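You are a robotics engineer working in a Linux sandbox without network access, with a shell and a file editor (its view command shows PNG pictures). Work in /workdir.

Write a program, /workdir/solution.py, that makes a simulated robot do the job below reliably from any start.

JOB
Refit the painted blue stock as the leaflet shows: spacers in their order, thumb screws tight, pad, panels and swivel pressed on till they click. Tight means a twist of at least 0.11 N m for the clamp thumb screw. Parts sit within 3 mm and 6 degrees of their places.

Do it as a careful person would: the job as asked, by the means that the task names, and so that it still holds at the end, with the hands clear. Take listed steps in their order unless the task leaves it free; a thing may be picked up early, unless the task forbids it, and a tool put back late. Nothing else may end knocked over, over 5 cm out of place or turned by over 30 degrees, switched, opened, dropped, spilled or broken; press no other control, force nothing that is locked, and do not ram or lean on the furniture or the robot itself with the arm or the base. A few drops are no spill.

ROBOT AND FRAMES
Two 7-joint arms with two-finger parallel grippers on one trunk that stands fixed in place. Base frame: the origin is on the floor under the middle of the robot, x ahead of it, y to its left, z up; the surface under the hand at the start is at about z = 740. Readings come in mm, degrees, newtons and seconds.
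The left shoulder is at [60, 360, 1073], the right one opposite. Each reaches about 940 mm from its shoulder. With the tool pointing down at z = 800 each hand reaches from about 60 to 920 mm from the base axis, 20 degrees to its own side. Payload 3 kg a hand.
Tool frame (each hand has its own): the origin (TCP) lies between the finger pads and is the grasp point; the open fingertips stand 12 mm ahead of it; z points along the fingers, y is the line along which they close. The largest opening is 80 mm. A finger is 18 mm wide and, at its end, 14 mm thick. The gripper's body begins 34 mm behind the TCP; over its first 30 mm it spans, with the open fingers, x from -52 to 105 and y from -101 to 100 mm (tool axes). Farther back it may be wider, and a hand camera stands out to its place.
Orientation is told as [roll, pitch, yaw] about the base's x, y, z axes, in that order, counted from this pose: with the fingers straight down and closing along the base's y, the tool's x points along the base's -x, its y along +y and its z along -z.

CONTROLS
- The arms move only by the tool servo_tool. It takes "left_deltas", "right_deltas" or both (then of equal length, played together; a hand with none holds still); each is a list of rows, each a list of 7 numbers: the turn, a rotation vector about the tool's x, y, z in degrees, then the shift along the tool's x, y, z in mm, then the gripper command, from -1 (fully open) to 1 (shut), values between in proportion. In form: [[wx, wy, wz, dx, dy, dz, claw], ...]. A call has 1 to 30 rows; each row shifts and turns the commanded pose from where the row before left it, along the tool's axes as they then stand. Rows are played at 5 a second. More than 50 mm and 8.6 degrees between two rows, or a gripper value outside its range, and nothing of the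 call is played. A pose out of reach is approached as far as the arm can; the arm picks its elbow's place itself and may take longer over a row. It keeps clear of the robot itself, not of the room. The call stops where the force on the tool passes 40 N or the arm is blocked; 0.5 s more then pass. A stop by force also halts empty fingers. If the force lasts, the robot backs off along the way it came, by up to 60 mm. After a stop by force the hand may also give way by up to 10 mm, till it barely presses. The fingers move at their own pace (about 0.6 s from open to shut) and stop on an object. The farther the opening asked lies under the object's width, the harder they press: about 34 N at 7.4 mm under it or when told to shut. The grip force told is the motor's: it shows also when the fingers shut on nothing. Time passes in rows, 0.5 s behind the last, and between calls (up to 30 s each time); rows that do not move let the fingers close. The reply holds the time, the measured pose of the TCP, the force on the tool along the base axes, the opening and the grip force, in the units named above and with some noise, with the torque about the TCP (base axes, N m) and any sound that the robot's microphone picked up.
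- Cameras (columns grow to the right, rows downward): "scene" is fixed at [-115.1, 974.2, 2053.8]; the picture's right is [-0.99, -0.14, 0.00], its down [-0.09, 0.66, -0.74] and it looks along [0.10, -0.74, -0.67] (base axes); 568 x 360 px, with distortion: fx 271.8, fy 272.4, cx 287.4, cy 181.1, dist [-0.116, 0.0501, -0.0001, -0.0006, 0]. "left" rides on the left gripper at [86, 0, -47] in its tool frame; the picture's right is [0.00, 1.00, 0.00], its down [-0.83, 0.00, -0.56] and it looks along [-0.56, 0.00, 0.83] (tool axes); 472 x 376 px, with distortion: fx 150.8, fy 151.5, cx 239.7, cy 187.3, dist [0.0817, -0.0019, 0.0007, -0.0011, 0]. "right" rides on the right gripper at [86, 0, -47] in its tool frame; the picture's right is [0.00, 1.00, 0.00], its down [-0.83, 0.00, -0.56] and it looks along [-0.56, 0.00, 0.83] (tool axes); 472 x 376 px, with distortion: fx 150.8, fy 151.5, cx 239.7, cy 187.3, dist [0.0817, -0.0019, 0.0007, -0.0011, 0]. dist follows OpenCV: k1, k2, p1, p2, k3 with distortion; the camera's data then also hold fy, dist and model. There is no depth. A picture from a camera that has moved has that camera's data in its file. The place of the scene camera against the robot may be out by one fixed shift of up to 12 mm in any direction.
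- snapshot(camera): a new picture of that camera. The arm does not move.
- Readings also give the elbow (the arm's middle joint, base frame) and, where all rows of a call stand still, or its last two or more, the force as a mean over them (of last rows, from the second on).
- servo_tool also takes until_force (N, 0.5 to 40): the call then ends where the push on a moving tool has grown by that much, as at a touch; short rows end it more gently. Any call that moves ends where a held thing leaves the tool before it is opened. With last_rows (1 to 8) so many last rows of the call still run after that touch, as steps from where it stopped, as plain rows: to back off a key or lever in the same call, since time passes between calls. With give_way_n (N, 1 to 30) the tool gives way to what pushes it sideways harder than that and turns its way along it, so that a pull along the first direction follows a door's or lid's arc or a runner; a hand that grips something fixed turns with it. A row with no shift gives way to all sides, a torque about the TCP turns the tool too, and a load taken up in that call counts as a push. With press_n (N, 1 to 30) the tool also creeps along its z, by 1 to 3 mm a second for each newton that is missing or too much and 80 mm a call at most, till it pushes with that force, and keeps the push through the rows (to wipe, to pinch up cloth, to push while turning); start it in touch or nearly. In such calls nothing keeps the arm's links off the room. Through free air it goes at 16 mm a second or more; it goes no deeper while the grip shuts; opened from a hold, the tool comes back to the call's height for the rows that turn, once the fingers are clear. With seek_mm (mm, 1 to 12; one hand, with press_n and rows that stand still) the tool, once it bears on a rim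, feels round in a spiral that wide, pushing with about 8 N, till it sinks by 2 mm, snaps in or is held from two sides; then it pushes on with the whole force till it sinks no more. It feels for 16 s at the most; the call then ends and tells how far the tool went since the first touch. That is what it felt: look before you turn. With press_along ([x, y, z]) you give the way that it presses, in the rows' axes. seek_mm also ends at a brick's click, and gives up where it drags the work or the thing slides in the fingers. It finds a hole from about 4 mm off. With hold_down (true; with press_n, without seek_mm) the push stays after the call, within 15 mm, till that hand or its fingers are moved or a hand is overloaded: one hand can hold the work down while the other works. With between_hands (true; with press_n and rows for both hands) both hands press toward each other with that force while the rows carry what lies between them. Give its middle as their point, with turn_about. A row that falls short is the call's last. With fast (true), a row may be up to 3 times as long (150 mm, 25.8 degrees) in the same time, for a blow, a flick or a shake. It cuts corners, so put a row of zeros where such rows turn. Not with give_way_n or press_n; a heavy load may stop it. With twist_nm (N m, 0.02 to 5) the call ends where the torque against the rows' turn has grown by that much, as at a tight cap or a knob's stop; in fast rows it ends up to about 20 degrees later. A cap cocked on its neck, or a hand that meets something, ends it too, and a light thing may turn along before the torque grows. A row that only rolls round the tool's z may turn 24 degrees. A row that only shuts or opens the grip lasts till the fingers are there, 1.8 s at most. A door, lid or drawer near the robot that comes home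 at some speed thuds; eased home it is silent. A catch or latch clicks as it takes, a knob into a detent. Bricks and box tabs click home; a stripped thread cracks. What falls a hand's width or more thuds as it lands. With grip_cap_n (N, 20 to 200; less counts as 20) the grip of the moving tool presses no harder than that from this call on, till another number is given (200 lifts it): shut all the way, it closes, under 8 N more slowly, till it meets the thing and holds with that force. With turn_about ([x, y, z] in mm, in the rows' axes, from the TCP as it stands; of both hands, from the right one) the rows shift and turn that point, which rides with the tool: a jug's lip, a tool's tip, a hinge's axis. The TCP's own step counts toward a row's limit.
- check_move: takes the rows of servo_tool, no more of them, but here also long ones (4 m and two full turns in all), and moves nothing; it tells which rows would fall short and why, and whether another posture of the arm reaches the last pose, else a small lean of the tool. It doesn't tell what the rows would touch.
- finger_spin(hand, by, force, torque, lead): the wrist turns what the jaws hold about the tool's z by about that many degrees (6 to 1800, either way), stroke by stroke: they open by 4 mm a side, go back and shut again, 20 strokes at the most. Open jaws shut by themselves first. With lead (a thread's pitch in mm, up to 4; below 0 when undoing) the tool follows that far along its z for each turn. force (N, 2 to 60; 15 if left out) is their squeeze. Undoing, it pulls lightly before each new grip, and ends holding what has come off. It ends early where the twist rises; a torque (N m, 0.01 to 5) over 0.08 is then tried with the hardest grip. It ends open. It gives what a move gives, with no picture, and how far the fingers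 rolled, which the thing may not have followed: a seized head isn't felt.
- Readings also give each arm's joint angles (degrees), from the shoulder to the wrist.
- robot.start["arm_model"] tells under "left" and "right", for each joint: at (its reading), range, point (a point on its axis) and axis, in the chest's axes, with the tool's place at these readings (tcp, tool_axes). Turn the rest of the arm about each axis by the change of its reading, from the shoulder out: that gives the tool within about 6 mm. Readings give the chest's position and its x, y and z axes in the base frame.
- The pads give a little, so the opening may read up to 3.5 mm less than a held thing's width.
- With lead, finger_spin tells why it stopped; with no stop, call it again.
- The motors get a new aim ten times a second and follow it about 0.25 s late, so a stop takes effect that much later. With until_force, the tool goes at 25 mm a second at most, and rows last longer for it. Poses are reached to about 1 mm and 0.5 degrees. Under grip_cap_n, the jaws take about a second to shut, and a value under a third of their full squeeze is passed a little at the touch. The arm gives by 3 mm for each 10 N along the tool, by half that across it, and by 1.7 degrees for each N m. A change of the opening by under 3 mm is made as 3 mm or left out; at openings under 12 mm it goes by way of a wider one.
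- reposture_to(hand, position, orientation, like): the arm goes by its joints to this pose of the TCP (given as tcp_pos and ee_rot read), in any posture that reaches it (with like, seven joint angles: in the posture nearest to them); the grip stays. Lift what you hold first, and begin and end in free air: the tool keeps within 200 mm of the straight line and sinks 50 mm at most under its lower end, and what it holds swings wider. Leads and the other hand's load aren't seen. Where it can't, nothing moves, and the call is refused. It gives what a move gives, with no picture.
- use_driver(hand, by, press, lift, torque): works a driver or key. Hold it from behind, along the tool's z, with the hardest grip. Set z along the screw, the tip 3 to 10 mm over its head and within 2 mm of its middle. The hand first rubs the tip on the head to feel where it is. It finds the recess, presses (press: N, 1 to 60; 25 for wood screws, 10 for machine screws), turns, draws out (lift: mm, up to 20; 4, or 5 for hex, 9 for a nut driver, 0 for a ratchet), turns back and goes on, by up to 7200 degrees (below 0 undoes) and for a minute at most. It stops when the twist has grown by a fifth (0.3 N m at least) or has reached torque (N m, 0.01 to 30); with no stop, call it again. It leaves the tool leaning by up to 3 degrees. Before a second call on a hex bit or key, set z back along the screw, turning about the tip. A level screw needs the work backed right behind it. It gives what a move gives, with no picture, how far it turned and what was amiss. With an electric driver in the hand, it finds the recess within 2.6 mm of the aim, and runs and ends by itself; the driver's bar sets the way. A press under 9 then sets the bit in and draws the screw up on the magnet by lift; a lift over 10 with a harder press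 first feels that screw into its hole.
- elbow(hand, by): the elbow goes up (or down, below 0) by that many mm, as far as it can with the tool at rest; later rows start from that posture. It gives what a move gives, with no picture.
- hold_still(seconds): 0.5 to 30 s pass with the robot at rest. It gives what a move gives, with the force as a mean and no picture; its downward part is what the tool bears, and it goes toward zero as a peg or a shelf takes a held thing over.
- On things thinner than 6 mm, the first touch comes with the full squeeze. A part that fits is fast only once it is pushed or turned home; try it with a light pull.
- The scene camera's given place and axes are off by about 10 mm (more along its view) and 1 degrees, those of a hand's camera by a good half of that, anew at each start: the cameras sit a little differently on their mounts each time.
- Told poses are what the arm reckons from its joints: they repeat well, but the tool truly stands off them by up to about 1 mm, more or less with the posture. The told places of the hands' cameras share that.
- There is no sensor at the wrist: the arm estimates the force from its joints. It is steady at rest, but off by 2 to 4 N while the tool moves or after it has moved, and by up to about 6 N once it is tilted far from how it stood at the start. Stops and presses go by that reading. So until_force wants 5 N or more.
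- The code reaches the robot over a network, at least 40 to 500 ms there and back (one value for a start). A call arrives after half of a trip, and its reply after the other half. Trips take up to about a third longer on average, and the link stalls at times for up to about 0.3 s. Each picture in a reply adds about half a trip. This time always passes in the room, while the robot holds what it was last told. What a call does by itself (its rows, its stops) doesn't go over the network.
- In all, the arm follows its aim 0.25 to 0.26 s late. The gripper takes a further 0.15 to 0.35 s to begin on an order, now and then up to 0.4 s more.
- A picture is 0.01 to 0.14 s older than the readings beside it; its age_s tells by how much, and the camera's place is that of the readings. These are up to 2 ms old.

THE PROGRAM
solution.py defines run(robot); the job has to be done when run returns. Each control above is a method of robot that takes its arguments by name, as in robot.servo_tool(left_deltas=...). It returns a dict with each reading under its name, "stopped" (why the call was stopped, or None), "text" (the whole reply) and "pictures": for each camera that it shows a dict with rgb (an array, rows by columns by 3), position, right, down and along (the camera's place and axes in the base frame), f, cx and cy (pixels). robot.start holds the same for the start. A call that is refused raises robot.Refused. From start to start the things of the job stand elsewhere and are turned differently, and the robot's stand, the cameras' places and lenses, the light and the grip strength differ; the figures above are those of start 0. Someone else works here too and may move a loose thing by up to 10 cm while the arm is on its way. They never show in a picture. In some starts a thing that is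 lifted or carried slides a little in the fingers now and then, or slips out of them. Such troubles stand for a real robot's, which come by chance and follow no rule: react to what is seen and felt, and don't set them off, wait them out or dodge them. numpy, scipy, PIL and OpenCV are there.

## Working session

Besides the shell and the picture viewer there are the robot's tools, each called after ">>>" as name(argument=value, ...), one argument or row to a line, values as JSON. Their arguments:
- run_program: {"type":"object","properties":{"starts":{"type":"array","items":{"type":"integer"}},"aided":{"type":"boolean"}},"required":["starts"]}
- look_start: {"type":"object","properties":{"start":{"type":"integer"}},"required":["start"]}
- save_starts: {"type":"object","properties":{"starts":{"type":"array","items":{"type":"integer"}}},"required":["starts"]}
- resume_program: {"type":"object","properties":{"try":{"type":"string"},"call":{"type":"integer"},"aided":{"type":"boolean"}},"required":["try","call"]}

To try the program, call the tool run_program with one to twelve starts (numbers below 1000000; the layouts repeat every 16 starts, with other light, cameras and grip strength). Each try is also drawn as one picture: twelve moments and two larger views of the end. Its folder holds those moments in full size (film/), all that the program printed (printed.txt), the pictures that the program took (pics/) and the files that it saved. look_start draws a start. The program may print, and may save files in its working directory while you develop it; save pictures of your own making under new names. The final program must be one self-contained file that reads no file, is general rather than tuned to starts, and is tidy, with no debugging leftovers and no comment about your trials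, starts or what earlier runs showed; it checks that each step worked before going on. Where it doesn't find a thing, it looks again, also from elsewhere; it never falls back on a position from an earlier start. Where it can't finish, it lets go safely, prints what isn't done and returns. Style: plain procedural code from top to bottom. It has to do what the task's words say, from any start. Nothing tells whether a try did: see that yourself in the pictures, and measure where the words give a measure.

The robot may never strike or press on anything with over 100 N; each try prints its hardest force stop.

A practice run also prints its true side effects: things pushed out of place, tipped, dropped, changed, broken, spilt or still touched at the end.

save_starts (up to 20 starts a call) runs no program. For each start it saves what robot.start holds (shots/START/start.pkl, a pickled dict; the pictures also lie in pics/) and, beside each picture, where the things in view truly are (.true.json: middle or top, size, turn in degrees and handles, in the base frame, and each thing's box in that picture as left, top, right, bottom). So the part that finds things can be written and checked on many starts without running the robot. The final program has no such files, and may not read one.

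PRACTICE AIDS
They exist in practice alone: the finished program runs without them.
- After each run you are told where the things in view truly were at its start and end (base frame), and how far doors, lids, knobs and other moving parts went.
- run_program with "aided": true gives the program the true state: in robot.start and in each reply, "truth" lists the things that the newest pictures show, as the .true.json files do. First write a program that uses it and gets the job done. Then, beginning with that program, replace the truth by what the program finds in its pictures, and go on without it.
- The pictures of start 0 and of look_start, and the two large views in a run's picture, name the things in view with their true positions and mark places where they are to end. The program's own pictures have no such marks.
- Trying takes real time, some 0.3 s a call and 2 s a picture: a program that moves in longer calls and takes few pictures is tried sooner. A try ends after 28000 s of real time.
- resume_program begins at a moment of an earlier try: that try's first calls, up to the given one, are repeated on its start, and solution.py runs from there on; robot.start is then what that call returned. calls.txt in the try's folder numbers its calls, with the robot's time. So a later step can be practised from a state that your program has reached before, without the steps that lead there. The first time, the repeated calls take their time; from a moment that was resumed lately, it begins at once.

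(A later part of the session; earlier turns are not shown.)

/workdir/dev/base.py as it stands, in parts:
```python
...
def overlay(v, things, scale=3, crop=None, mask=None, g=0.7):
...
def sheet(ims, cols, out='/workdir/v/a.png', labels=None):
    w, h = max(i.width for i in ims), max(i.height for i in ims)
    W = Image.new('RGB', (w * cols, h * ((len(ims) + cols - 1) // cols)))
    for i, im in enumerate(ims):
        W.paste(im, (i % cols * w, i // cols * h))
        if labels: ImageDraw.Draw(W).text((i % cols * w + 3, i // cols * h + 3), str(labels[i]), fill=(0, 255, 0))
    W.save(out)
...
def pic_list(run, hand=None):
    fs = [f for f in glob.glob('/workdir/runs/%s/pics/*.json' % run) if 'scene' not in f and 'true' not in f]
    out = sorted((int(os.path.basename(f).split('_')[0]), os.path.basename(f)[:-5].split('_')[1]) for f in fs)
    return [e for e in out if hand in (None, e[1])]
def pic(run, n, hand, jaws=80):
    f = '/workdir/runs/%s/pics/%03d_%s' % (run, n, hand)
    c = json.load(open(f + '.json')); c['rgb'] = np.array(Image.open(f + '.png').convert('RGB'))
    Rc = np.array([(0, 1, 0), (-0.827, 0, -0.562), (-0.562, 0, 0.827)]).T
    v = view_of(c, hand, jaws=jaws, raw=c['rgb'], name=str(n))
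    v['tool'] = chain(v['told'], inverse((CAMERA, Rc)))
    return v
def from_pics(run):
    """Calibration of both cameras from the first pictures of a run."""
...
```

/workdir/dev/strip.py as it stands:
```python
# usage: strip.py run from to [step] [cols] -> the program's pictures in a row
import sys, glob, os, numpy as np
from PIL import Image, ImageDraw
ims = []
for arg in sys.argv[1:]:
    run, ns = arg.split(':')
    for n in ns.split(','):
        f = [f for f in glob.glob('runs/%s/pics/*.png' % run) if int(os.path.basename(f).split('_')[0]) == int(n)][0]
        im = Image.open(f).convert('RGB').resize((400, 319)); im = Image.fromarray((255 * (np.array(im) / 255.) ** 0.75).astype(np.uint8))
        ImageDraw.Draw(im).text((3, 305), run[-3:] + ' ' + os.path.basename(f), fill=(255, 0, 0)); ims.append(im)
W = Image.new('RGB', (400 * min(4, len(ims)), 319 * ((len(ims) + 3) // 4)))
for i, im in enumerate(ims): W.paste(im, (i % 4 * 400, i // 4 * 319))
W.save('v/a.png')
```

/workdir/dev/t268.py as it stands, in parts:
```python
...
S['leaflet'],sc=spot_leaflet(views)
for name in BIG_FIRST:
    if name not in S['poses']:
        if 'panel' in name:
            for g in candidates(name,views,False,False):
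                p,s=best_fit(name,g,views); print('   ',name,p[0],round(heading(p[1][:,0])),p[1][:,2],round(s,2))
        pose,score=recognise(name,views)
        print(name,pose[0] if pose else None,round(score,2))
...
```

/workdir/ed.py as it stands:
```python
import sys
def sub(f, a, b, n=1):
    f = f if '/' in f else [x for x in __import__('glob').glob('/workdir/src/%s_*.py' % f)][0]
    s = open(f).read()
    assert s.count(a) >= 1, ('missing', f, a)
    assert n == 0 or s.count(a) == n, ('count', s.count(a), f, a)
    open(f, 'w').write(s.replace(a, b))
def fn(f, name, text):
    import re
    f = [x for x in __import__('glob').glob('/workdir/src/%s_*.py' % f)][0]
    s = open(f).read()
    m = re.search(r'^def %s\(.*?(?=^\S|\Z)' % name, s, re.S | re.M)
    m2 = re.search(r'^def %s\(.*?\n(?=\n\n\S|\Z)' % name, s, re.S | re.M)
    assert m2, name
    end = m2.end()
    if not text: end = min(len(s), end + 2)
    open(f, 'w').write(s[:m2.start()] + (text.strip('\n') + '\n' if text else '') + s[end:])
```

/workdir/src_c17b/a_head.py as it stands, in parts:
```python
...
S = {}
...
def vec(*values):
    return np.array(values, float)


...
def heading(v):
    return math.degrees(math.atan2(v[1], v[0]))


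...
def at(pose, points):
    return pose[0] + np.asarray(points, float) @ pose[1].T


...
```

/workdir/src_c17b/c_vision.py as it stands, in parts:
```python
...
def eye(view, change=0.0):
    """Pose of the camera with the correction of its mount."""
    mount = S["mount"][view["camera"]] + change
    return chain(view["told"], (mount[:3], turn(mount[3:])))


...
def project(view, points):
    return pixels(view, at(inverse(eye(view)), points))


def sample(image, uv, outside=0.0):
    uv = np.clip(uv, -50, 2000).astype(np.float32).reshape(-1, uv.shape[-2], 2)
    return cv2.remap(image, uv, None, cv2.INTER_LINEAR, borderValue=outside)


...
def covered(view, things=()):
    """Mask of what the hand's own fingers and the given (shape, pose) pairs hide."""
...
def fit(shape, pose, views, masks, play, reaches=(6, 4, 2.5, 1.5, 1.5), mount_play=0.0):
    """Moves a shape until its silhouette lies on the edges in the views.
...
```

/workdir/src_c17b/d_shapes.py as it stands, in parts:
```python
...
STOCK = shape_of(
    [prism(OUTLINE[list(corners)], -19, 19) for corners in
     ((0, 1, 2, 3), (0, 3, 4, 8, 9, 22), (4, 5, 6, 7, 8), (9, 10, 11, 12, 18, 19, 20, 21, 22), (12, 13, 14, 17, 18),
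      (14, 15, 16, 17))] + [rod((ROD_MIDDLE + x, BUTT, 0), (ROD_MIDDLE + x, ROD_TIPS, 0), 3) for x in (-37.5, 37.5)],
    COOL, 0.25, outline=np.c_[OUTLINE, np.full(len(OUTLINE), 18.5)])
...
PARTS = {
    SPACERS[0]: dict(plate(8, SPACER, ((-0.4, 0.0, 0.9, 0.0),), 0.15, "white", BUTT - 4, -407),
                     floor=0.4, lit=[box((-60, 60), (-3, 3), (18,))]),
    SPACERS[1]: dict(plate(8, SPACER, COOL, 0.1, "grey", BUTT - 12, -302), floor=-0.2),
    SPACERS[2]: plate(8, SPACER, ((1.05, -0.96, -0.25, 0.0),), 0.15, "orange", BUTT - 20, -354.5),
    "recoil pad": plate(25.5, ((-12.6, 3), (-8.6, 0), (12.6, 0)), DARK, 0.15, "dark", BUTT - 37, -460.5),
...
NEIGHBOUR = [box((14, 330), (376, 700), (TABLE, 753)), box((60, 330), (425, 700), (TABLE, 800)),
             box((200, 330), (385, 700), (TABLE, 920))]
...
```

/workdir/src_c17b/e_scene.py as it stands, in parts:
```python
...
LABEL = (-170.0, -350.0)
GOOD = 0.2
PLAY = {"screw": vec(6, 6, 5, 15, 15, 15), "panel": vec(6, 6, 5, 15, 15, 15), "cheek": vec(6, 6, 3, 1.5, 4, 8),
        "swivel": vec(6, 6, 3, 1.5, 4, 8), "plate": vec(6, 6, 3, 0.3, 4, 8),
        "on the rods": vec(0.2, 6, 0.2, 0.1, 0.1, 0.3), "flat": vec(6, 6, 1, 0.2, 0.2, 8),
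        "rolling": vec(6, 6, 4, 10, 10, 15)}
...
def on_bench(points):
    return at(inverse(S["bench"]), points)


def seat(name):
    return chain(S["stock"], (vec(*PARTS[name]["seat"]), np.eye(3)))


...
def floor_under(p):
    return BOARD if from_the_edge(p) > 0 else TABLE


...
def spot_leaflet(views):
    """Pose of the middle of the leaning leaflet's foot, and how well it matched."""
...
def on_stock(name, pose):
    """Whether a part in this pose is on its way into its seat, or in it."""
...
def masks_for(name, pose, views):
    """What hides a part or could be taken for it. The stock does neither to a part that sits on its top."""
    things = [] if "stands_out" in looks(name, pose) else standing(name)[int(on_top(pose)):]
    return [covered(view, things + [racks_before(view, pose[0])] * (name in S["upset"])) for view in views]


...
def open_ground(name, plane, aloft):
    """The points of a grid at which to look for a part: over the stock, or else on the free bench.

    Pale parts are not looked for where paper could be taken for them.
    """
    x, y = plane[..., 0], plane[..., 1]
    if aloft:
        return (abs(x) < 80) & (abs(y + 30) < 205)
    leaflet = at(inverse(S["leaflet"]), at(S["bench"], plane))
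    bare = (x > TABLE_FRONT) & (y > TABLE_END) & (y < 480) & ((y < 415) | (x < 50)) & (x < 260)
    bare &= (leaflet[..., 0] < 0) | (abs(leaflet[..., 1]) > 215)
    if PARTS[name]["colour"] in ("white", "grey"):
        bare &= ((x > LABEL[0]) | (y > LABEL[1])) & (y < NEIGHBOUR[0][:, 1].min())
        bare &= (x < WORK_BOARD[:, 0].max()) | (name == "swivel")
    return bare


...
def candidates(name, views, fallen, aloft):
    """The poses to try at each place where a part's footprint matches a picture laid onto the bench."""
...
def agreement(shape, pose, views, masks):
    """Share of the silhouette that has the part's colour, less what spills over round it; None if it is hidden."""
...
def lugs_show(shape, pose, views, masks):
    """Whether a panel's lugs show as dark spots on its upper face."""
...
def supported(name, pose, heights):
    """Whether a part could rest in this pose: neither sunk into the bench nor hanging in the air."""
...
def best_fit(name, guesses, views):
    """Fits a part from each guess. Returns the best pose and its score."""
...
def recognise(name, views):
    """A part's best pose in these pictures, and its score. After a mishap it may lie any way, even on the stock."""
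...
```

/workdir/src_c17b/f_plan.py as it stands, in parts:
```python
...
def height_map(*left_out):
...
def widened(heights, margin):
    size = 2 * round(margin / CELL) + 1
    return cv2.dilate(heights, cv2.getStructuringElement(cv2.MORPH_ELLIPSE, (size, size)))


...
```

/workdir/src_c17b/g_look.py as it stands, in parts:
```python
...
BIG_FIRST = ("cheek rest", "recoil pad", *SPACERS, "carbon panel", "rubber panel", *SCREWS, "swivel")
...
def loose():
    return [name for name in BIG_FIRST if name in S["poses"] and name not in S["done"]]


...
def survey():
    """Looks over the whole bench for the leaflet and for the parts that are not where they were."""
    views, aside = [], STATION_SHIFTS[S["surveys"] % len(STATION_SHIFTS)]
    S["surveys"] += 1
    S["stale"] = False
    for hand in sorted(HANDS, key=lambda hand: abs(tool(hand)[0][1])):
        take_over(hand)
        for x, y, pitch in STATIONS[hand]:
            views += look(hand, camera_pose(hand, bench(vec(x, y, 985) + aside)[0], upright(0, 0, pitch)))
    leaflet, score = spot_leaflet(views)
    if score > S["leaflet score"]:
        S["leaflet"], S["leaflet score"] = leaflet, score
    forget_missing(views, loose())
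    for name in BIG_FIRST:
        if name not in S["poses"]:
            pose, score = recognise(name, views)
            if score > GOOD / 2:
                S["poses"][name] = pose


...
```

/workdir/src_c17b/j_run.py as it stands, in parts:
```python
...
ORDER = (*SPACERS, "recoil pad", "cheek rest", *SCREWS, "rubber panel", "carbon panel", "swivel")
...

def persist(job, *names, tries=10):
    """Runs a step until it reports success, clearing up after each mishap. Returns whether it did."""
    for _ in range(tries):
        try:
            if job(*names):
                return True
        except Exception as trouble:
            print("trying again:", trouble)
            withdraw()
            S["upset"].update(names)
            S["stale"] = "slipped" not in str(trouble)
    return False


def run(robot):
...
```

View /workdir/v/a.png

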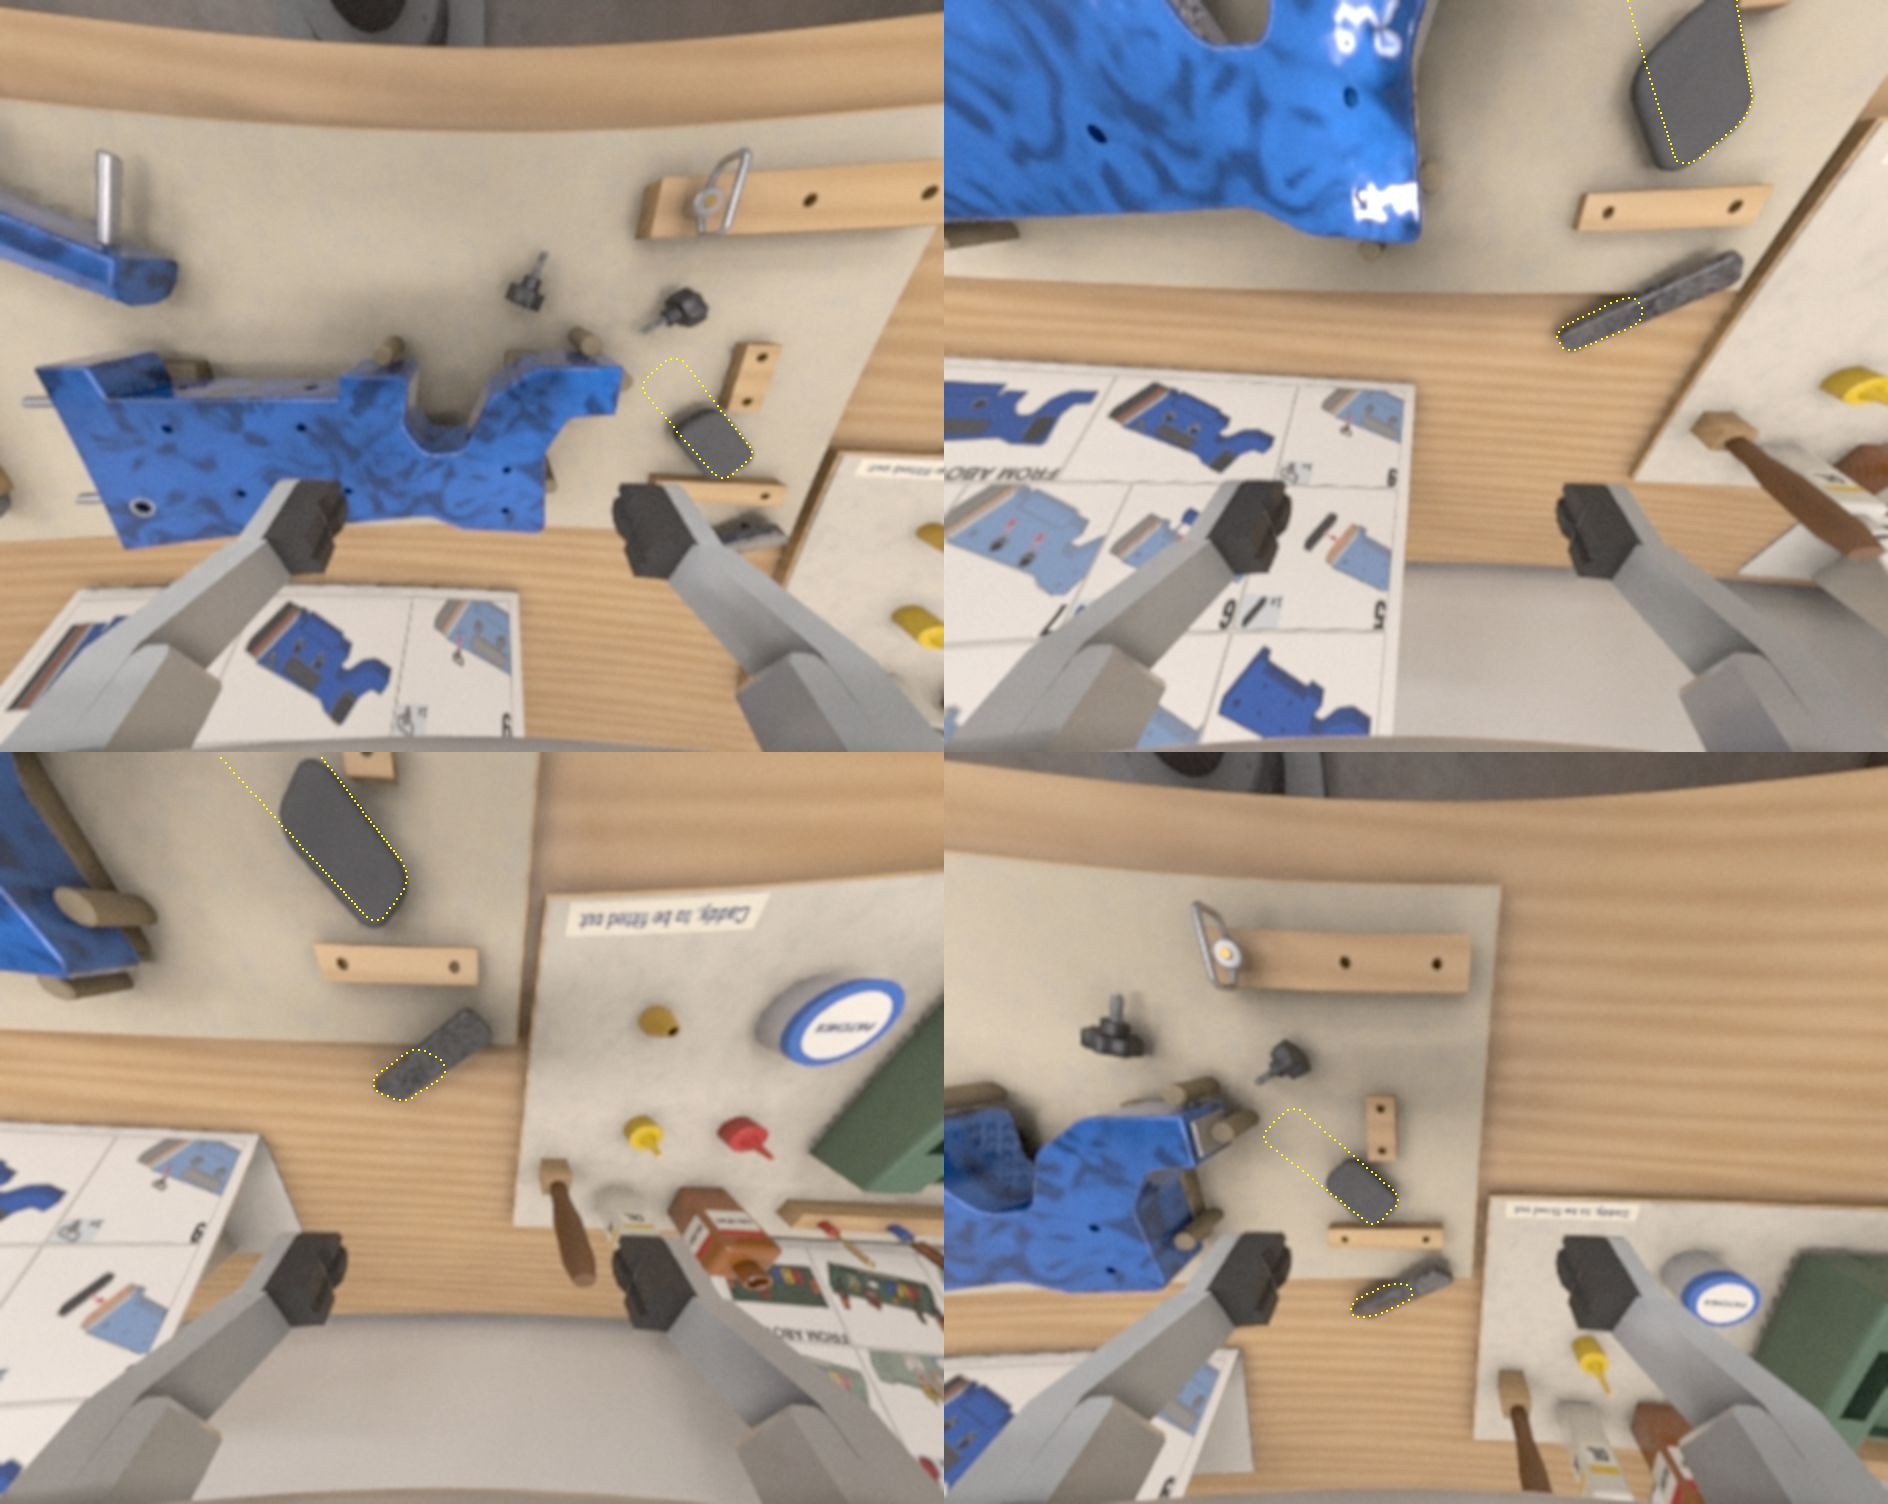

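```bash
cd /workdir; cat > dev/t268b.py <<'EOF'
exec(open('dev/base.py').read())
run='097_start268'
from_pics(run)
views=[pic(run,n,'left') for n in (76,80,85,89)]+[pic(run,n,'right') for n in (98,103,107)]
S['leaflet'],sc=spot_leaflet(views)
name='carbon panel'
ims=[]
for vs in (views,[pic(run,n,'left') for n in (889,893,897)]):
    g=candidates(name,vs,False,False)
    g=[x for x in g if x[0][0][0]>720][0]
    p,s=best_fit(name,g,vs); print(name,p[0],round(heading(p[1][:,0])),p[1][:,2],round(s,2))
    near=sorted(vs,key=lambda v:np.linalg.norm(eye(v)[0]-p[0])+1000*sample(covered(v),project(v,[p[0]]),1)[0,0])[:3]
    masks=masks_for(name,p,near)
    print('supported',supported(name,p,widened(height_map(name),4)),'lugs',lugs_show(PARTS[name],p,near,masks),'agree',agreement(PARTS[name],p,near,masks), 'support', fit(PARTS[name],p,near,masks,PLAY['panel'],(1.5,))[1])
    pts=at(p,PARTS[name]['points']); print([round(floor_under(q)-q[2],1) for q in pts[np.argsort(pts[:,2])[:8]]])
    ims+=[overlay(v,[(PARTS[name],p)],scale=3,crop=(500,400)) for v in near]
sheet(ims,3)
p,s=recognise('rubber panel',views); print(p[0],s)
EOF
python3 dev/t268b.py
```

```text
carbon panel [745.17 434.52 746.42] 38 [-0.02 -0.26  0.97] 0.2Traceback (most recent call last):
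  File "/workdir/dev/t268b.py", line 12, in <module>
    near=sorted(vs,key=lambda v:np.linalg.norm(eye(v)[0]-p[0])+1000*sample(covered(v),project(v,[p[0]]),1)[0,0])[:3]
         ~~~~~~^^^^^^^^^^^^^^^^^^^^^^^^^^^^^^^^^^^^^^^^^^^^^^^^^^^^^^^^^^^^^^^^^^^^^^^^^^^^^^^^^^^^^^^^^^^^^^^^^
  File "/workdir/dev/t268b.py", line 12, in <lambda>
    near=sorted(vs,key=lambda v:np.linalg.norm(eye(v)[0]-p[0])+1000*sample(covered(v),project(v,[p[0]]),1)[0,0])[:3]
                                                               ~~~~^~~~~~~~~~~~~~~~~~~~~~~~~~~~~~~~~~~~~~~~~~~~
OverflowError: Python integer 1000 out of bounds for uint8
```

View /workdir/v/a.png

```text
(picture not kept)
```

```bash
cd /workdir; sed -i 's/+1000\*sample/+1000.0*sample/' dev/t268b.py; python3 dev/t268b.py
```

```text
carbon panel [745.17 434.52 746.42] 38 [-0.02 -0.26  0.97] 0.2
supported False lugs False agree 0.58800626 support 0.6170960657451073
[np.float64(9.0), np.float64(8.0), np.float64(6.8), np.float64(2.6), np.float64(2.5), np.float64(2.4), np.float64(2.1), np.float64(2.0)]
carbon panel [743.28 431.72 754.3 ] 42 [0.35 0.07 0.93] 0.56
supported True lugs False agree 0.8581888 support 0.6556566885165257
[np.float64(0.7), np.float64(0.2), np.float64(-1.2), np.float64(-4.0), np.float64(-4.1), np.float64(-4.3), np.float64(-4.6), np.float64(-5.4)]
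[632.01 403.65 760.7 ] 0.7510791153579672
```

```bash
cd /workdir; cat > /tmp/e1.py <<'EOF'
exec(open('ed.py').read())
sub('g', '''    for name in BIG_FIRST:
        if name not in S["poses"]:
            pose, score = recognise(name, views)
            if score > GOOD / 2:
                S["poses"][name] = pose
''', '''    for least, name in itertools.product((SURE, GOOD / 2), BIG_FIRST):
        if name not in S["poses"]:
            pose, score = recognise(name, views)
            if score > least:
                S["poses"][name] = pose
''')
sub('g', '''    """Looks over the whole bench for the leaflet and for the parts that are not where they were."""
''', '''    """Looks over the whole bench for the leaflet and for the parts that are not where they were.

    Sure matches go first, so that a doubtful one does not take the place of a part that looks alike.
    """
''')
sub('e', 'GOOD = 0.2\n', 'GOOD, SURE = 0.2, 0.45\n')
sub('j', '''def persist(job, *names, tries=10):
    """Runs a step until it reports success, clearing up after each mishap. Returns whether it did."""
    for _ in range(tries):
''', '''def forget_look_alikes():
    """Forgets where the black parts lie about, so that they are told apart anew."""
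    for name in loose():
        if PARTS[name]["kind"] in ("panel", "screw") and not on_stock(name, S["poses"][name]):
            del S["poses"][name]


def persist(job, *names, tries=10):
    """Runs a step until it reports success, clearing up after each mishap. Returns whether it did."""
    for attempt in range(tries):
''')
sub('j', '''            S["stale"] = "slipped" not in str(trouble)
''', '''            S["stale"] = "slipped" not in str(trouble)
            if S["stale"] and attempt % 3 == 2:
                forget_look_alikes()
''')
EOF
python3 /tmp/e1.py; sed -n 5,9p src/e_scene.py; cat runs/097_start275/printed.txt; wc -l runs/097_start275/calls.txt; ls runs/097_start275/pics | grep png | sed 's/_.*//' | sort -n | awk '$1>1000' | tr '\n' ' '; ls runs/097_start275 runs/097_start275/film
```

```text
CORNER, EXTENT = vec(-330, -660), vec(780, 1280)
TABLE_FRONT, TABLE_END = -240.0, -578.0
LABEL = (-170.0, -350.0)
GOOD, SURE = 0.2, 0.45
PLAY = {"screw": vec(6, 6, 5, 15, 15, 15), "panel": vec(6, 6, 5, 15, 15, 15), "cheek": vec(6, 6, 3, 1.5, 4, 8),
trying again: the fingers did not get down beside the white spacer
trying again: the swivel has slipped
trying again: the swivel is not where it was
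trying again: the swivel is not where it was
trying again: the swivel is not where it was
trying again: the swivel is not where it was
trying again: the swivel is not where it was
trying again: the swivel is not where it was
trying again: the swivel is not where it was
trying again: the swivel is not where it was
trying again: the swivel is not where it was
not done: swivel
1801 runs/097_start275/calls.txt
1001 1006 1010 1022 1035 1039 1043 1047 1060 1100 1104 1108 1112 1117 1121 1125 1129 1133 1136 1144 1163 1167 1171 1175 1179 1183 1187 1192 1198 1202 1212 1217 1222 1226 1235 1240 1245 1251 1265 1271 1276 1280 1289 1294 1299 1304 1313 1318 1323 1328 1340 1362 1366 1370 1374 1378 1382 1386 1391 1395 1398 1417 1421 1425 1429 1433 1437 1441 1445 1449 1455 1459 1463 1470 1474 1478 1482 1488 1492 1496 1502 1506 1510 1516 1520 1524 1528 1532 1537 1543 1547 1551 1555 1563 1567 1571 1575 1579 1583 1587 1591 1595 1601 1605 1609 1615 1619 1623 1627 1633 1637 1641 1648 1652 1656 1662 1666 1670 1674 1678 1683 1688 1693 1698 1703 1710 1714 1718 1722 1729 1734 1738 1742 1746 1750 1754 1758 1762 1768 1772 1776 1783 1787 1791 1795 1801 1805 1809 1815 1820 1824 1830 1834 1838 1842 1846 1851 1856 1861 1866 1871 runs/097_start275:
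calls.txt
film
film.png
pics
printed.txt
solution.py

runs/097_start275/film:
00_0s.png
01_53s.png
02_140s.png
03_219s.png
04_341s.png
05_645s.png
06_797s.png
07_1087s.png
08_1401s.png
09_1785s.png
10_2433s.png
11_2657s.png
```

```bash
cd /workdir; awk '$1>=1335 && $1<=1365 {printf "%s %s %s | ", $1,$2,$4}' runs/097_start275/calls.txt; python3 dev/strip.py 097_start275:1391,1395,1398,1417,1421,1425,1429,1433,1437,1441,1445,1449
```

```text
1335 1991.2 check_move | 1336 1992.5 servo_tool | 1337 1996.8 servo_tool | 1338 1997.8 servo_tool | 1339 1998.9 servo_tool | 1340 2000.2 servo_tool | 1341 2001.1 servo_tool | 1342 2001.3 check_move | 1343 2002.3 servo_tool | 1344 2006.0 servo_tool | 1345 2006.8 servo_tool | 1346 2007.2 check_move | 1347 2010.2 servo_tool | 1348 2011.3 servo_tool | 1349 2011.5 snapshot | 1350 2011.8 check_move | 1351 2012.9 servo_tool | 1352 2014.0 servo_tool | 1353 2014.2 snapshot | 1354 2014.5 check_move | 1355 2015.7 servo_tool | 1356 2016.8 servo_tool | 1357 2017.0 snapshot | 1358 2027.9 check_move | 1359 2029.3 servo_tool | 1360 2030.4 servo_tool | 1361 2030.7 snapshot | 1362 2031.0 check_move | 1363 2032.1 servo_tool | 1364 2033.2 servo_tool | 1365 2033.4 snapshot | 
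```

View /workdir/v/a.png

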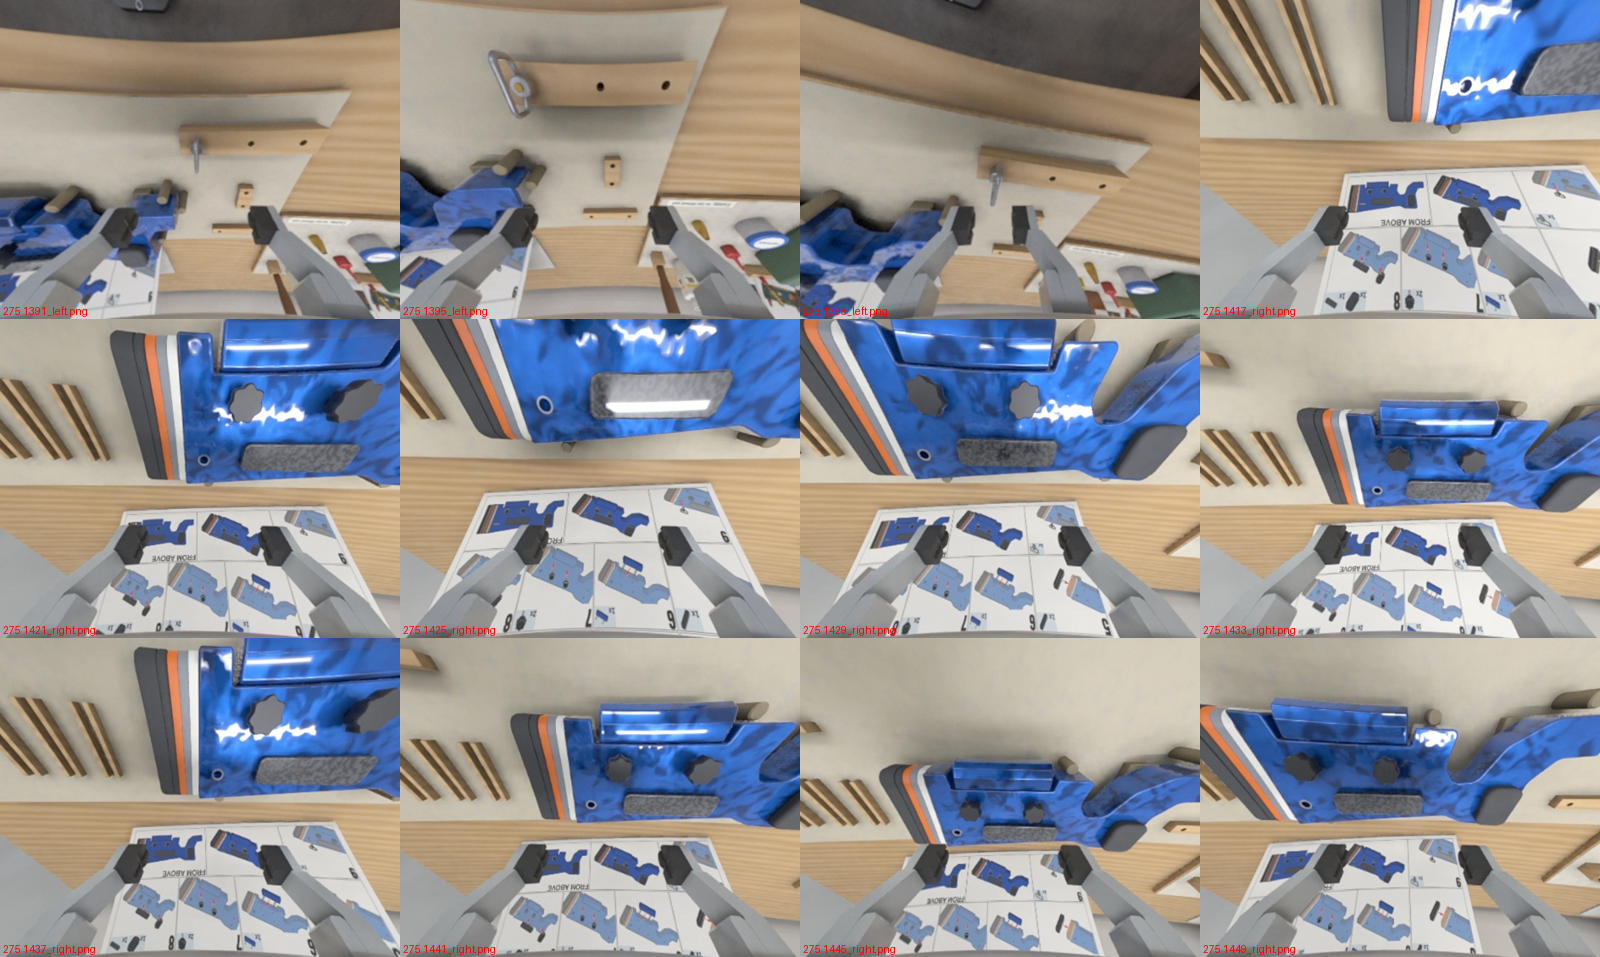

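```bash
cd /workdir; python3 dev/strip.py 097_start275:1455,1459,1463,1470,1474,1478,1482,1488,1492,1496,1502,1506,1510,1516,1520,1524
```

```text
(no output)
```

View /workdir/v/a.png

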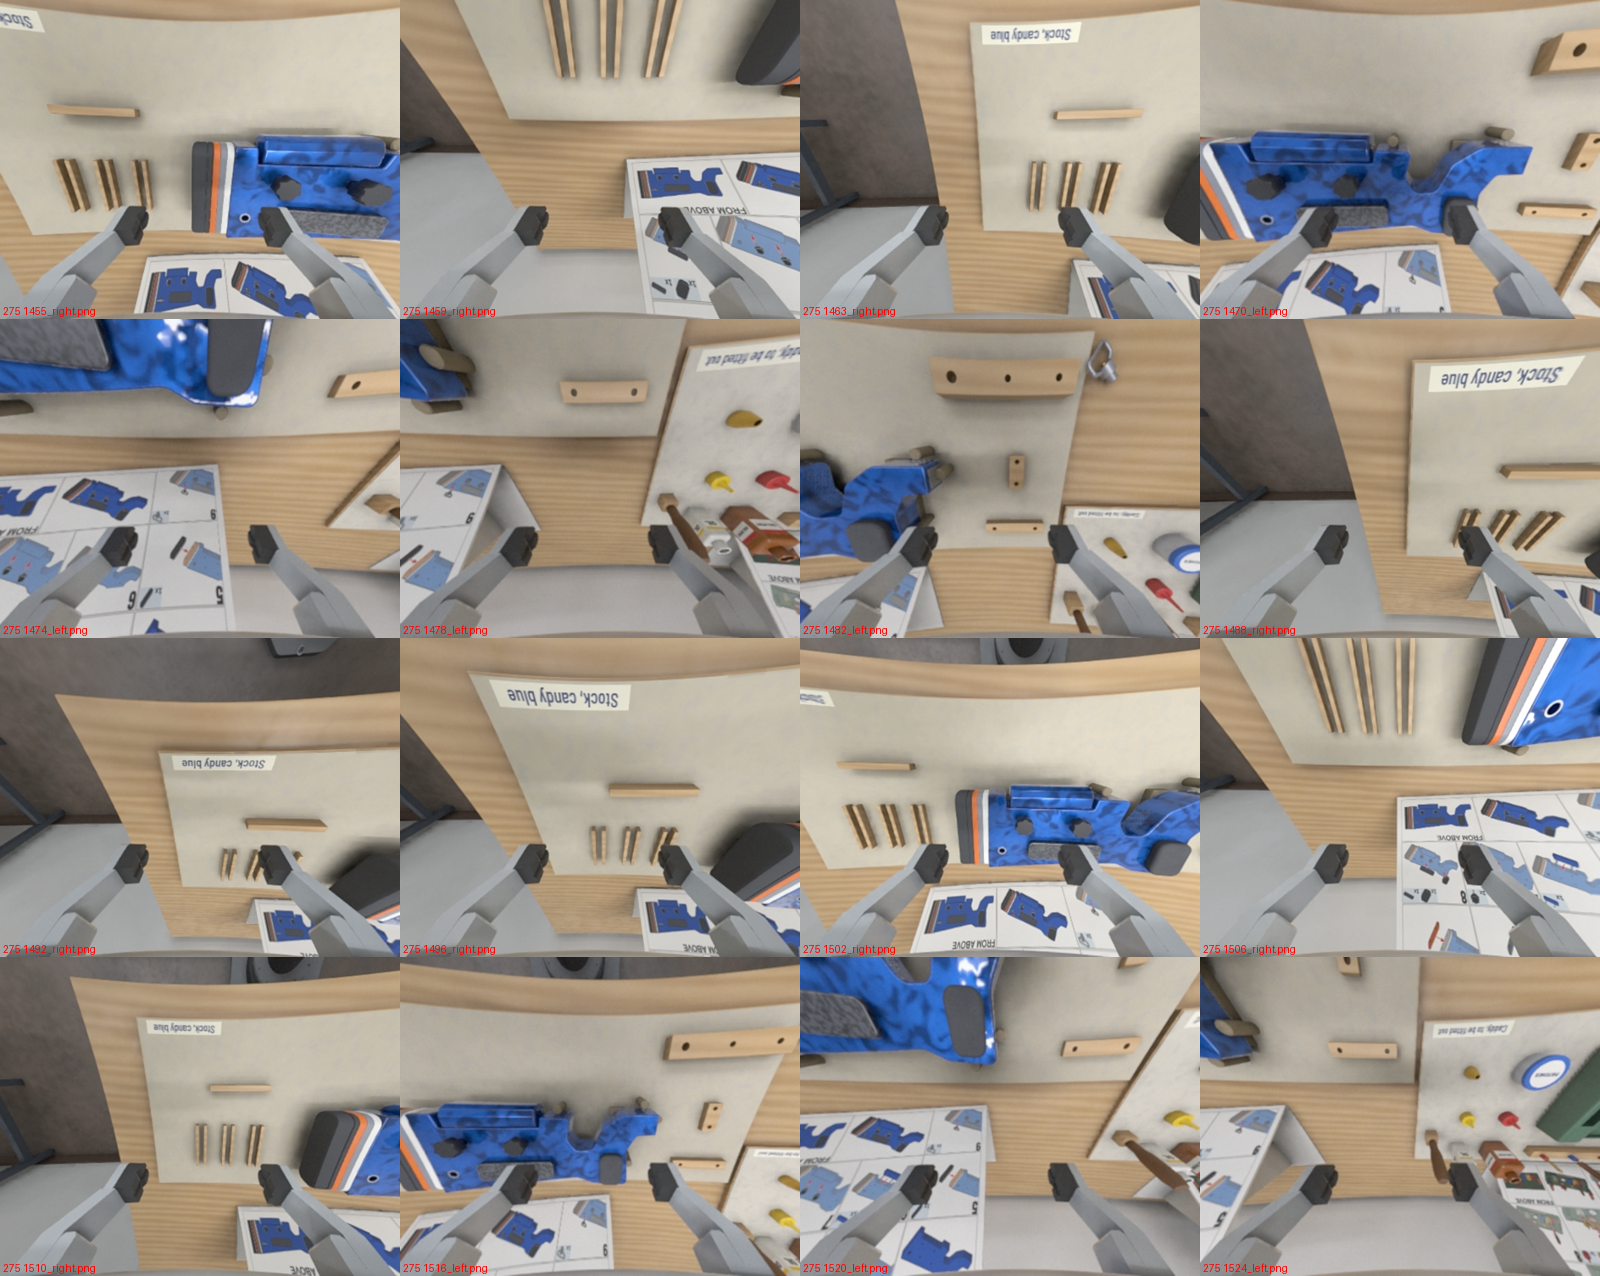

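```bash
cd /workdir; sed -n 236,266p src/e_scene.py; sed -n 1,50p src/g_look.py; cat > dev/t275.py <<'EOF'
exec(open('dev/base.py').read())
run='097_start275'
from_pics(run)
S['stock']=fit(STOCK,S['stock'],[pic(run,n,'right') for n in (1433,1441,1445)],[covered(pic(run,n,'right')) for n in (1433,1441,1445)],vec(3,3,1,.3,.3,2),(7,5,3,2,1.5))[0]
for n in ORDER[:-1]: S['poses'][n]=seat(n); S['done'].add(n)
S['upset']={'swivel'}; S['poses'].pop('swivel')
L=[e for e in pic_list(run) if e[0]>=1455]
import itertools as it
sets=[[1455,1459,1463,1470,1474,1478,1482],[1502,1506,1510,1516,1520,1524,1528]]
H=dict(L)
ims=[]
for ns in sets:
    views=[pic(run,n,H[n]) for n in ns]
    S['leaflet'],sc=spot_leaflet(views)
    for fallen,aloft in it.product((False,True),(False,True)):
        for g in candidates('swivel',views,fallen,aloft):
            p,s=best_fit('swivel',g,views); print(ns[0],fallen,aloft,on_bench(p[0])[0].round(),round(s,2))
    ims.append(overlay(views[-1],[],scale=2))
sheet(ims,2)
print([ (n,h) for n,h in L if n>1524][:40])
EOF
python3 dev/t275.py
```

```text
def thin_steel(views, masks, plane):
    """How much each point of a grid looks like a thin line of steel, in all pictures together."""
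    lines, counts = 0.0, 0.3
    for view, mask in zip(views, masks):
        uv = project(view, at(S["bench"], plane))
        seen = (sample(mask, uv, 1) == 0) & from_above(view, plane)
        lines += seen * cv2.morphologyEx(sample(likeness(view, "steel"), uv), cv2.MORPH_TOPHAT, np.ones((5, 5)))
        counts += seen
    return lines / counts


def swivel_candidates(views, fallen, aloft):
    """The poses, lying or standing, in which the swivel's loop and stem follow thin lines of steel best."""
    tilt, rise = (turn(85 * Y), 6.5) if fallen else (np.eye(3), 15.5)
    heights, plane = height_map("swivel"), grid(TOP + rise, CELL)
    ground = open_ground("swivel", plane, aloft)
    if not aloft:
        plane[..., 2] = heights + rise
        ground &= widened(heights, 6) < AXIS
    masks = [covered(view, () if aloft else standing("swivel")) for view in views]
    levels = np.round(LOOP_AND_STEM @ tilt[2] / 6) * 6
    layers = {level: thin_steel(views, masks, plane + level * Z) for level in set(levels)}
    turns, scores = [turn(yaw * Z) @ tilt for yaw in range(0, 360, 10)], []
    for R in turns:
        steps = np.round(LOOP_AND_STEM @ R[[1, 0]].T / CELL).astype(int)
        scores.append(sum(np.roll(layers[level], -step, (0, 1)) for step, level in zip(steps, levels)) / len(steps))
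    score, which = np.max(scores, 0) * ground, np.argmax(scores, 0)
    cells = sorted(map(tuple, np.argwhere(peaks_of(score, 0.15))), key=lambda cell: -score[cell])
    return [[bench(plane[cell], turns[which[cell]])] for cell in cells[:5]]




# ---------------------------------------------------------------- looking

STOCK_SIGHTS = ((0, 0, 0, 210), (60, 0, 0, 210), (0, 0, -25, 200), (0, -25, 0, 170), (-60, 0, 15, 190),
                (-120, 0, 0, 210), (-180, 0, -45, 210))
STATIONS = {"left": ((-130, 80, 15), (20, 130, 0), (20, 330, 0), (-130, 310, 15)),
            "right": ((-130, -140, 15), (20, -300, 0), (-130, -400, 15))}
STATION_SHIFTS = ((0, 0, 0), (-30, 60, -35), (25, -60, -35))
CLOSE_PLACES = ((-15, 55, 125), (-70, 0, 125), (-15, -55, 125))
CLOSE_TURNS = ((0, 0), (0, -12), (50, 0), (-50, 0), (95, 0), (-95, 0))
FAR_TURNS = ((50, -15), (-50, -15), (95, -15), (-95, -15), (-135, -10), (-170, 0))
SLIDES = (-14, 14, -28, 28)
BIG_FIRST = ("cheek rest", "recoil pad", *SPACERS, "carbon panel", "rubber panel", *SCREWS, "swivel")


def camera_pose(hand, place, R):
    """Tool pose with the camera at this place, or as much higher as is safe."""
    pose = (place - R @ CAMERA, R)
    return raised(pose, free_height(hand, [pose], 80))


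def look(hand, pose):
    """A list with the picture from this tool pose; it is empty where the arm does not reach."""
    if strain(hand, pose) == math.inf or not reachable(hand, [pose]):
        return []
    travel(hand, *pose, 80)
    shift(hand, 0.0, rest=1)
    return [snap(hand)]


def close_views(hand, centre):
    """Pictures of a point from three sides, with the hand turned the way that lets it come nearest."""
    def cost(poses):
        return sum(min(strain(hand, pose), 60) + (pose[0][2] - centre[2]) / 4 for pose in poses)

    def round_it(yaw, pitch):
        return [camera_pose(hand, centre + turn(yaw * Z) @ place, upright(yaw, 0, pitch)) for place in CLOSE_PLACES]

    for turns in (CLOSE_TURNS, CLOSE_TURNS + FAR_TURNS):
        poses = min((round_it(SIDE[hand] * yaw, pitch) for yaw, pitch in turns), key=cost)
        if sum(strain(hand, pose) < math.inf for pose in poses) > 1:
            break
    nearest_first = sorted((poses, poses[::-1]), key=lambda order: np.linalg.norm(order[0][0] - tool(hand)[0]))[0]
    views = [view for pose in nearest_first for view in look(hand, pose)]
    if len(views) < 2:
        raise Trouble("the %s hand cannot get a close look" % hand)
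    return views


1455 False False -157.0 0.03
1455 False False -163.0 0.01
1455 False False 156.0 0.16
1455 False False -168.0 0.17
1455 False False 184.0 0.08
1455 False True 56.0 0.07
1455 False True 51.0 0.04
1455 False True 39.0 0.08
1455 False True -69.0 0.07
1455 False True -78.0 0.04
1455 True False -165.0 0.05
1455 True False -194.0 0.04
1455 True False 140.0 0.01
1455 True False 158.0 0.03
1455 True False 141.0 -0.01
1455 True True -45.0 0.03
1455 True True 41.0 0.01
1455 True True -57.0 0.03
1455 True True -53.0 0.02
1455 True True -47.0 0.01
1502 False False -165.0 0.07
1502 False False 187.0 0.15
1502 False False 157.0 0.17
1502 False False 99.0 0.0
1502 False False 162.0 0.09
1502 False True -73.0 0.02
1502 False True 29.0 0.02
1502 False True -70.0 0.02
1502 False True -15.0 0.05
1502 False True -17.0 0.01
1502 True False -166.0 0.02
1502 True False -190.0 0.03
1502 True False 177.0 0.05
1502 True False 165.0 0.01
1502 True False -195.0 0.01
1502 True True -62.0 0.03
1502 True True -61.0 0.04
1502 True True -55.0 0.03
1502 True True -54.0 0.03
1502 True True 49.0 0.01
[(1528, 'left'), (1532, 'left'), (1537, 'left'), (1543, 'left'), (1547, 'left'), (1551, 'left'), (1555, 'left'), (1563, 'right'), (1567, 'right'), (1571, 'right'), (1575, 'right'), (1579, 'right'), (1583, 'right'), (1587, 'right'), (1591, 'right'), (1595, 'right'), (1601, 'right'), (1605, 'right'), (1609, 'right'), (1615, 'left'), (1619, 'left'), (1623, 'left'), (1627, 'left'), (1633, 'right'), (1637, 'right'), (1641, 'right'), (1648, 'right'), (1652, 'right'), (1656, 'right'), (1662, 'left'), (1666, 'left'), (1670, 'left'), (1674, 'left'), (1678, 'left'), (1683, 'left'), (1688, 'left'), (1693, 'left'), (1698, 'left'), (1703, 'left'), (1710, 'left')]
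```

View /workdir/v/a.png

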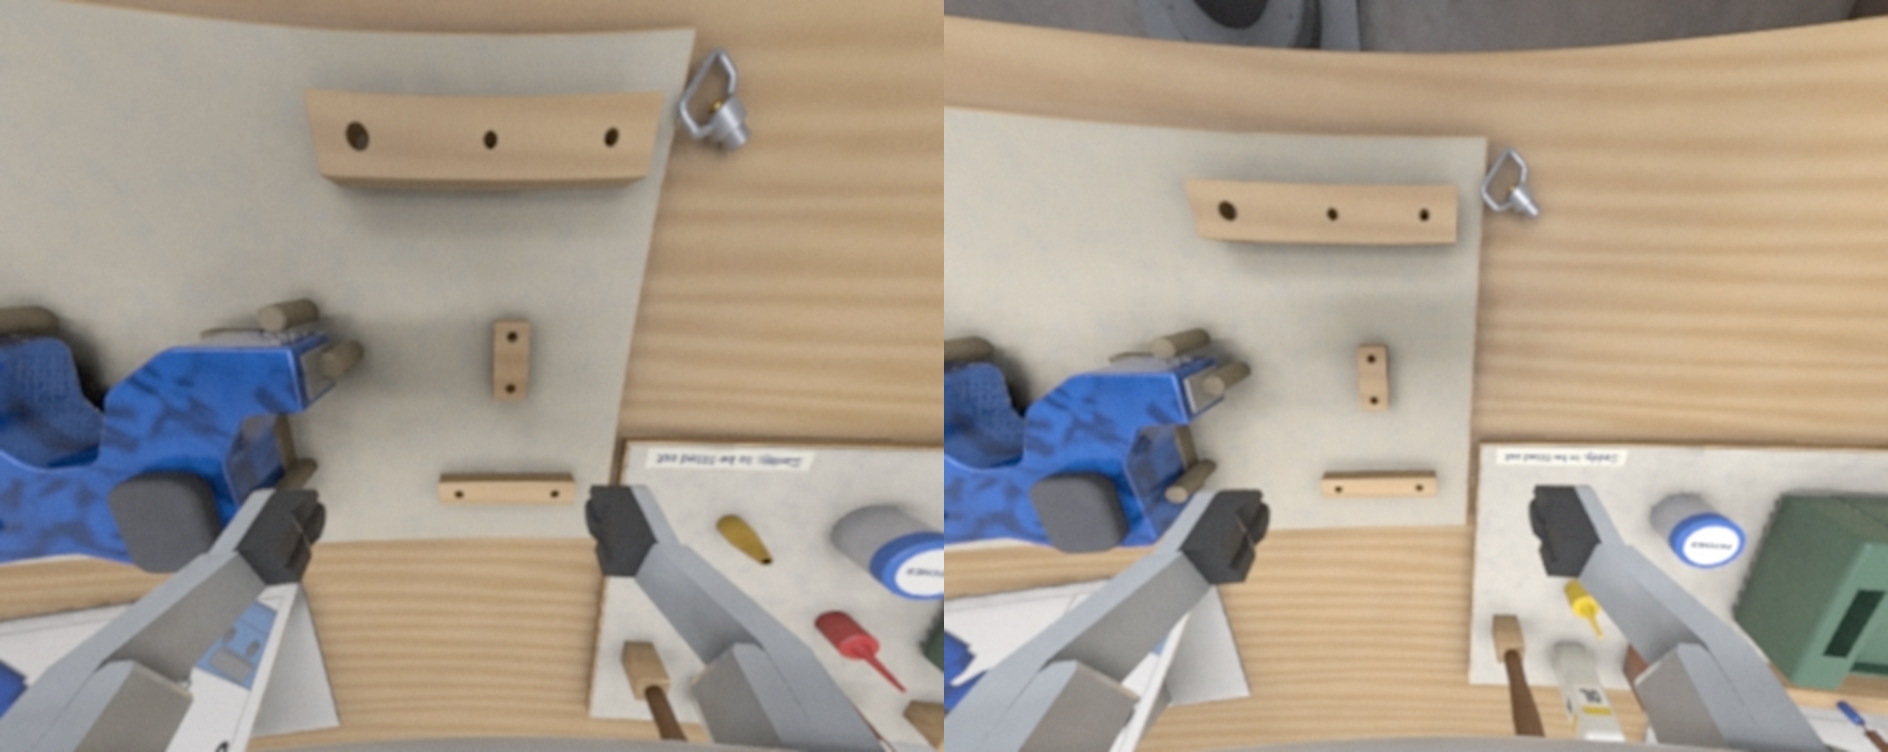

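```bash
cd /workdir; grep -n "^NEIGHBOUR\|^WORK_BOARD" -A1 src/*.py; cat > /tmp/e2.py <<'EOF'
exec(open('ed.py').read())
sub('e', '''        bare &= ((x > LABEL[0]) | (y > LABEL[1])) & (y < NEIGHBOUR[0][:, 1].min())
''', '''        bare &= (x > LABEL[0]) | (y > LABEL[1])
        bare &= (x < NEIGHBOUR[0][:, 0].min() - 15) | (y < NEIGHBOUR[0][:, 1].min())
''')
EOF
python3 /tmp/e2.py; sed -i 's/on_bench(p\[0\])\[0\].round(),round(s,2))/on_bench(p[0]).round(),round(s,2)) if s>0.08 else 0/; /^print(\[/d' dev/t275.py; python3 dev/t275.py
```

```text
src/d_shapes.py:143:WORK_BOARD = box((-200, 108), (-502, 356), (TABLE, BOARD))
src/d_shapes.py-144-RACKS = [box((-38, 53), (y - 10.5, y + 10.5), (BOARD, 764)) for y in (-302, -354.5, -407)]
--
src/d_shapes.py:149:NEIGHBOUR = [box((14, 330), (376, 700), (TABLE, 753)), box((60, 330), (425, 700), (TABLE, 800)),
src/d_shapes.py-150-             box((200, 330), (385, 700), (TABLE, 920))]
1455 False False [156.  62. 757.] 0.16
1455 False False [-168. -452.  769.] 0.17
1455 True False [-171.  385.  744.] 0.27
1502 False False [ 187. -281.  756.] 0.15
1502 False False [157.  64. 754.] 0.17
1502 True False [-170.  384.  745.] 0.25
```

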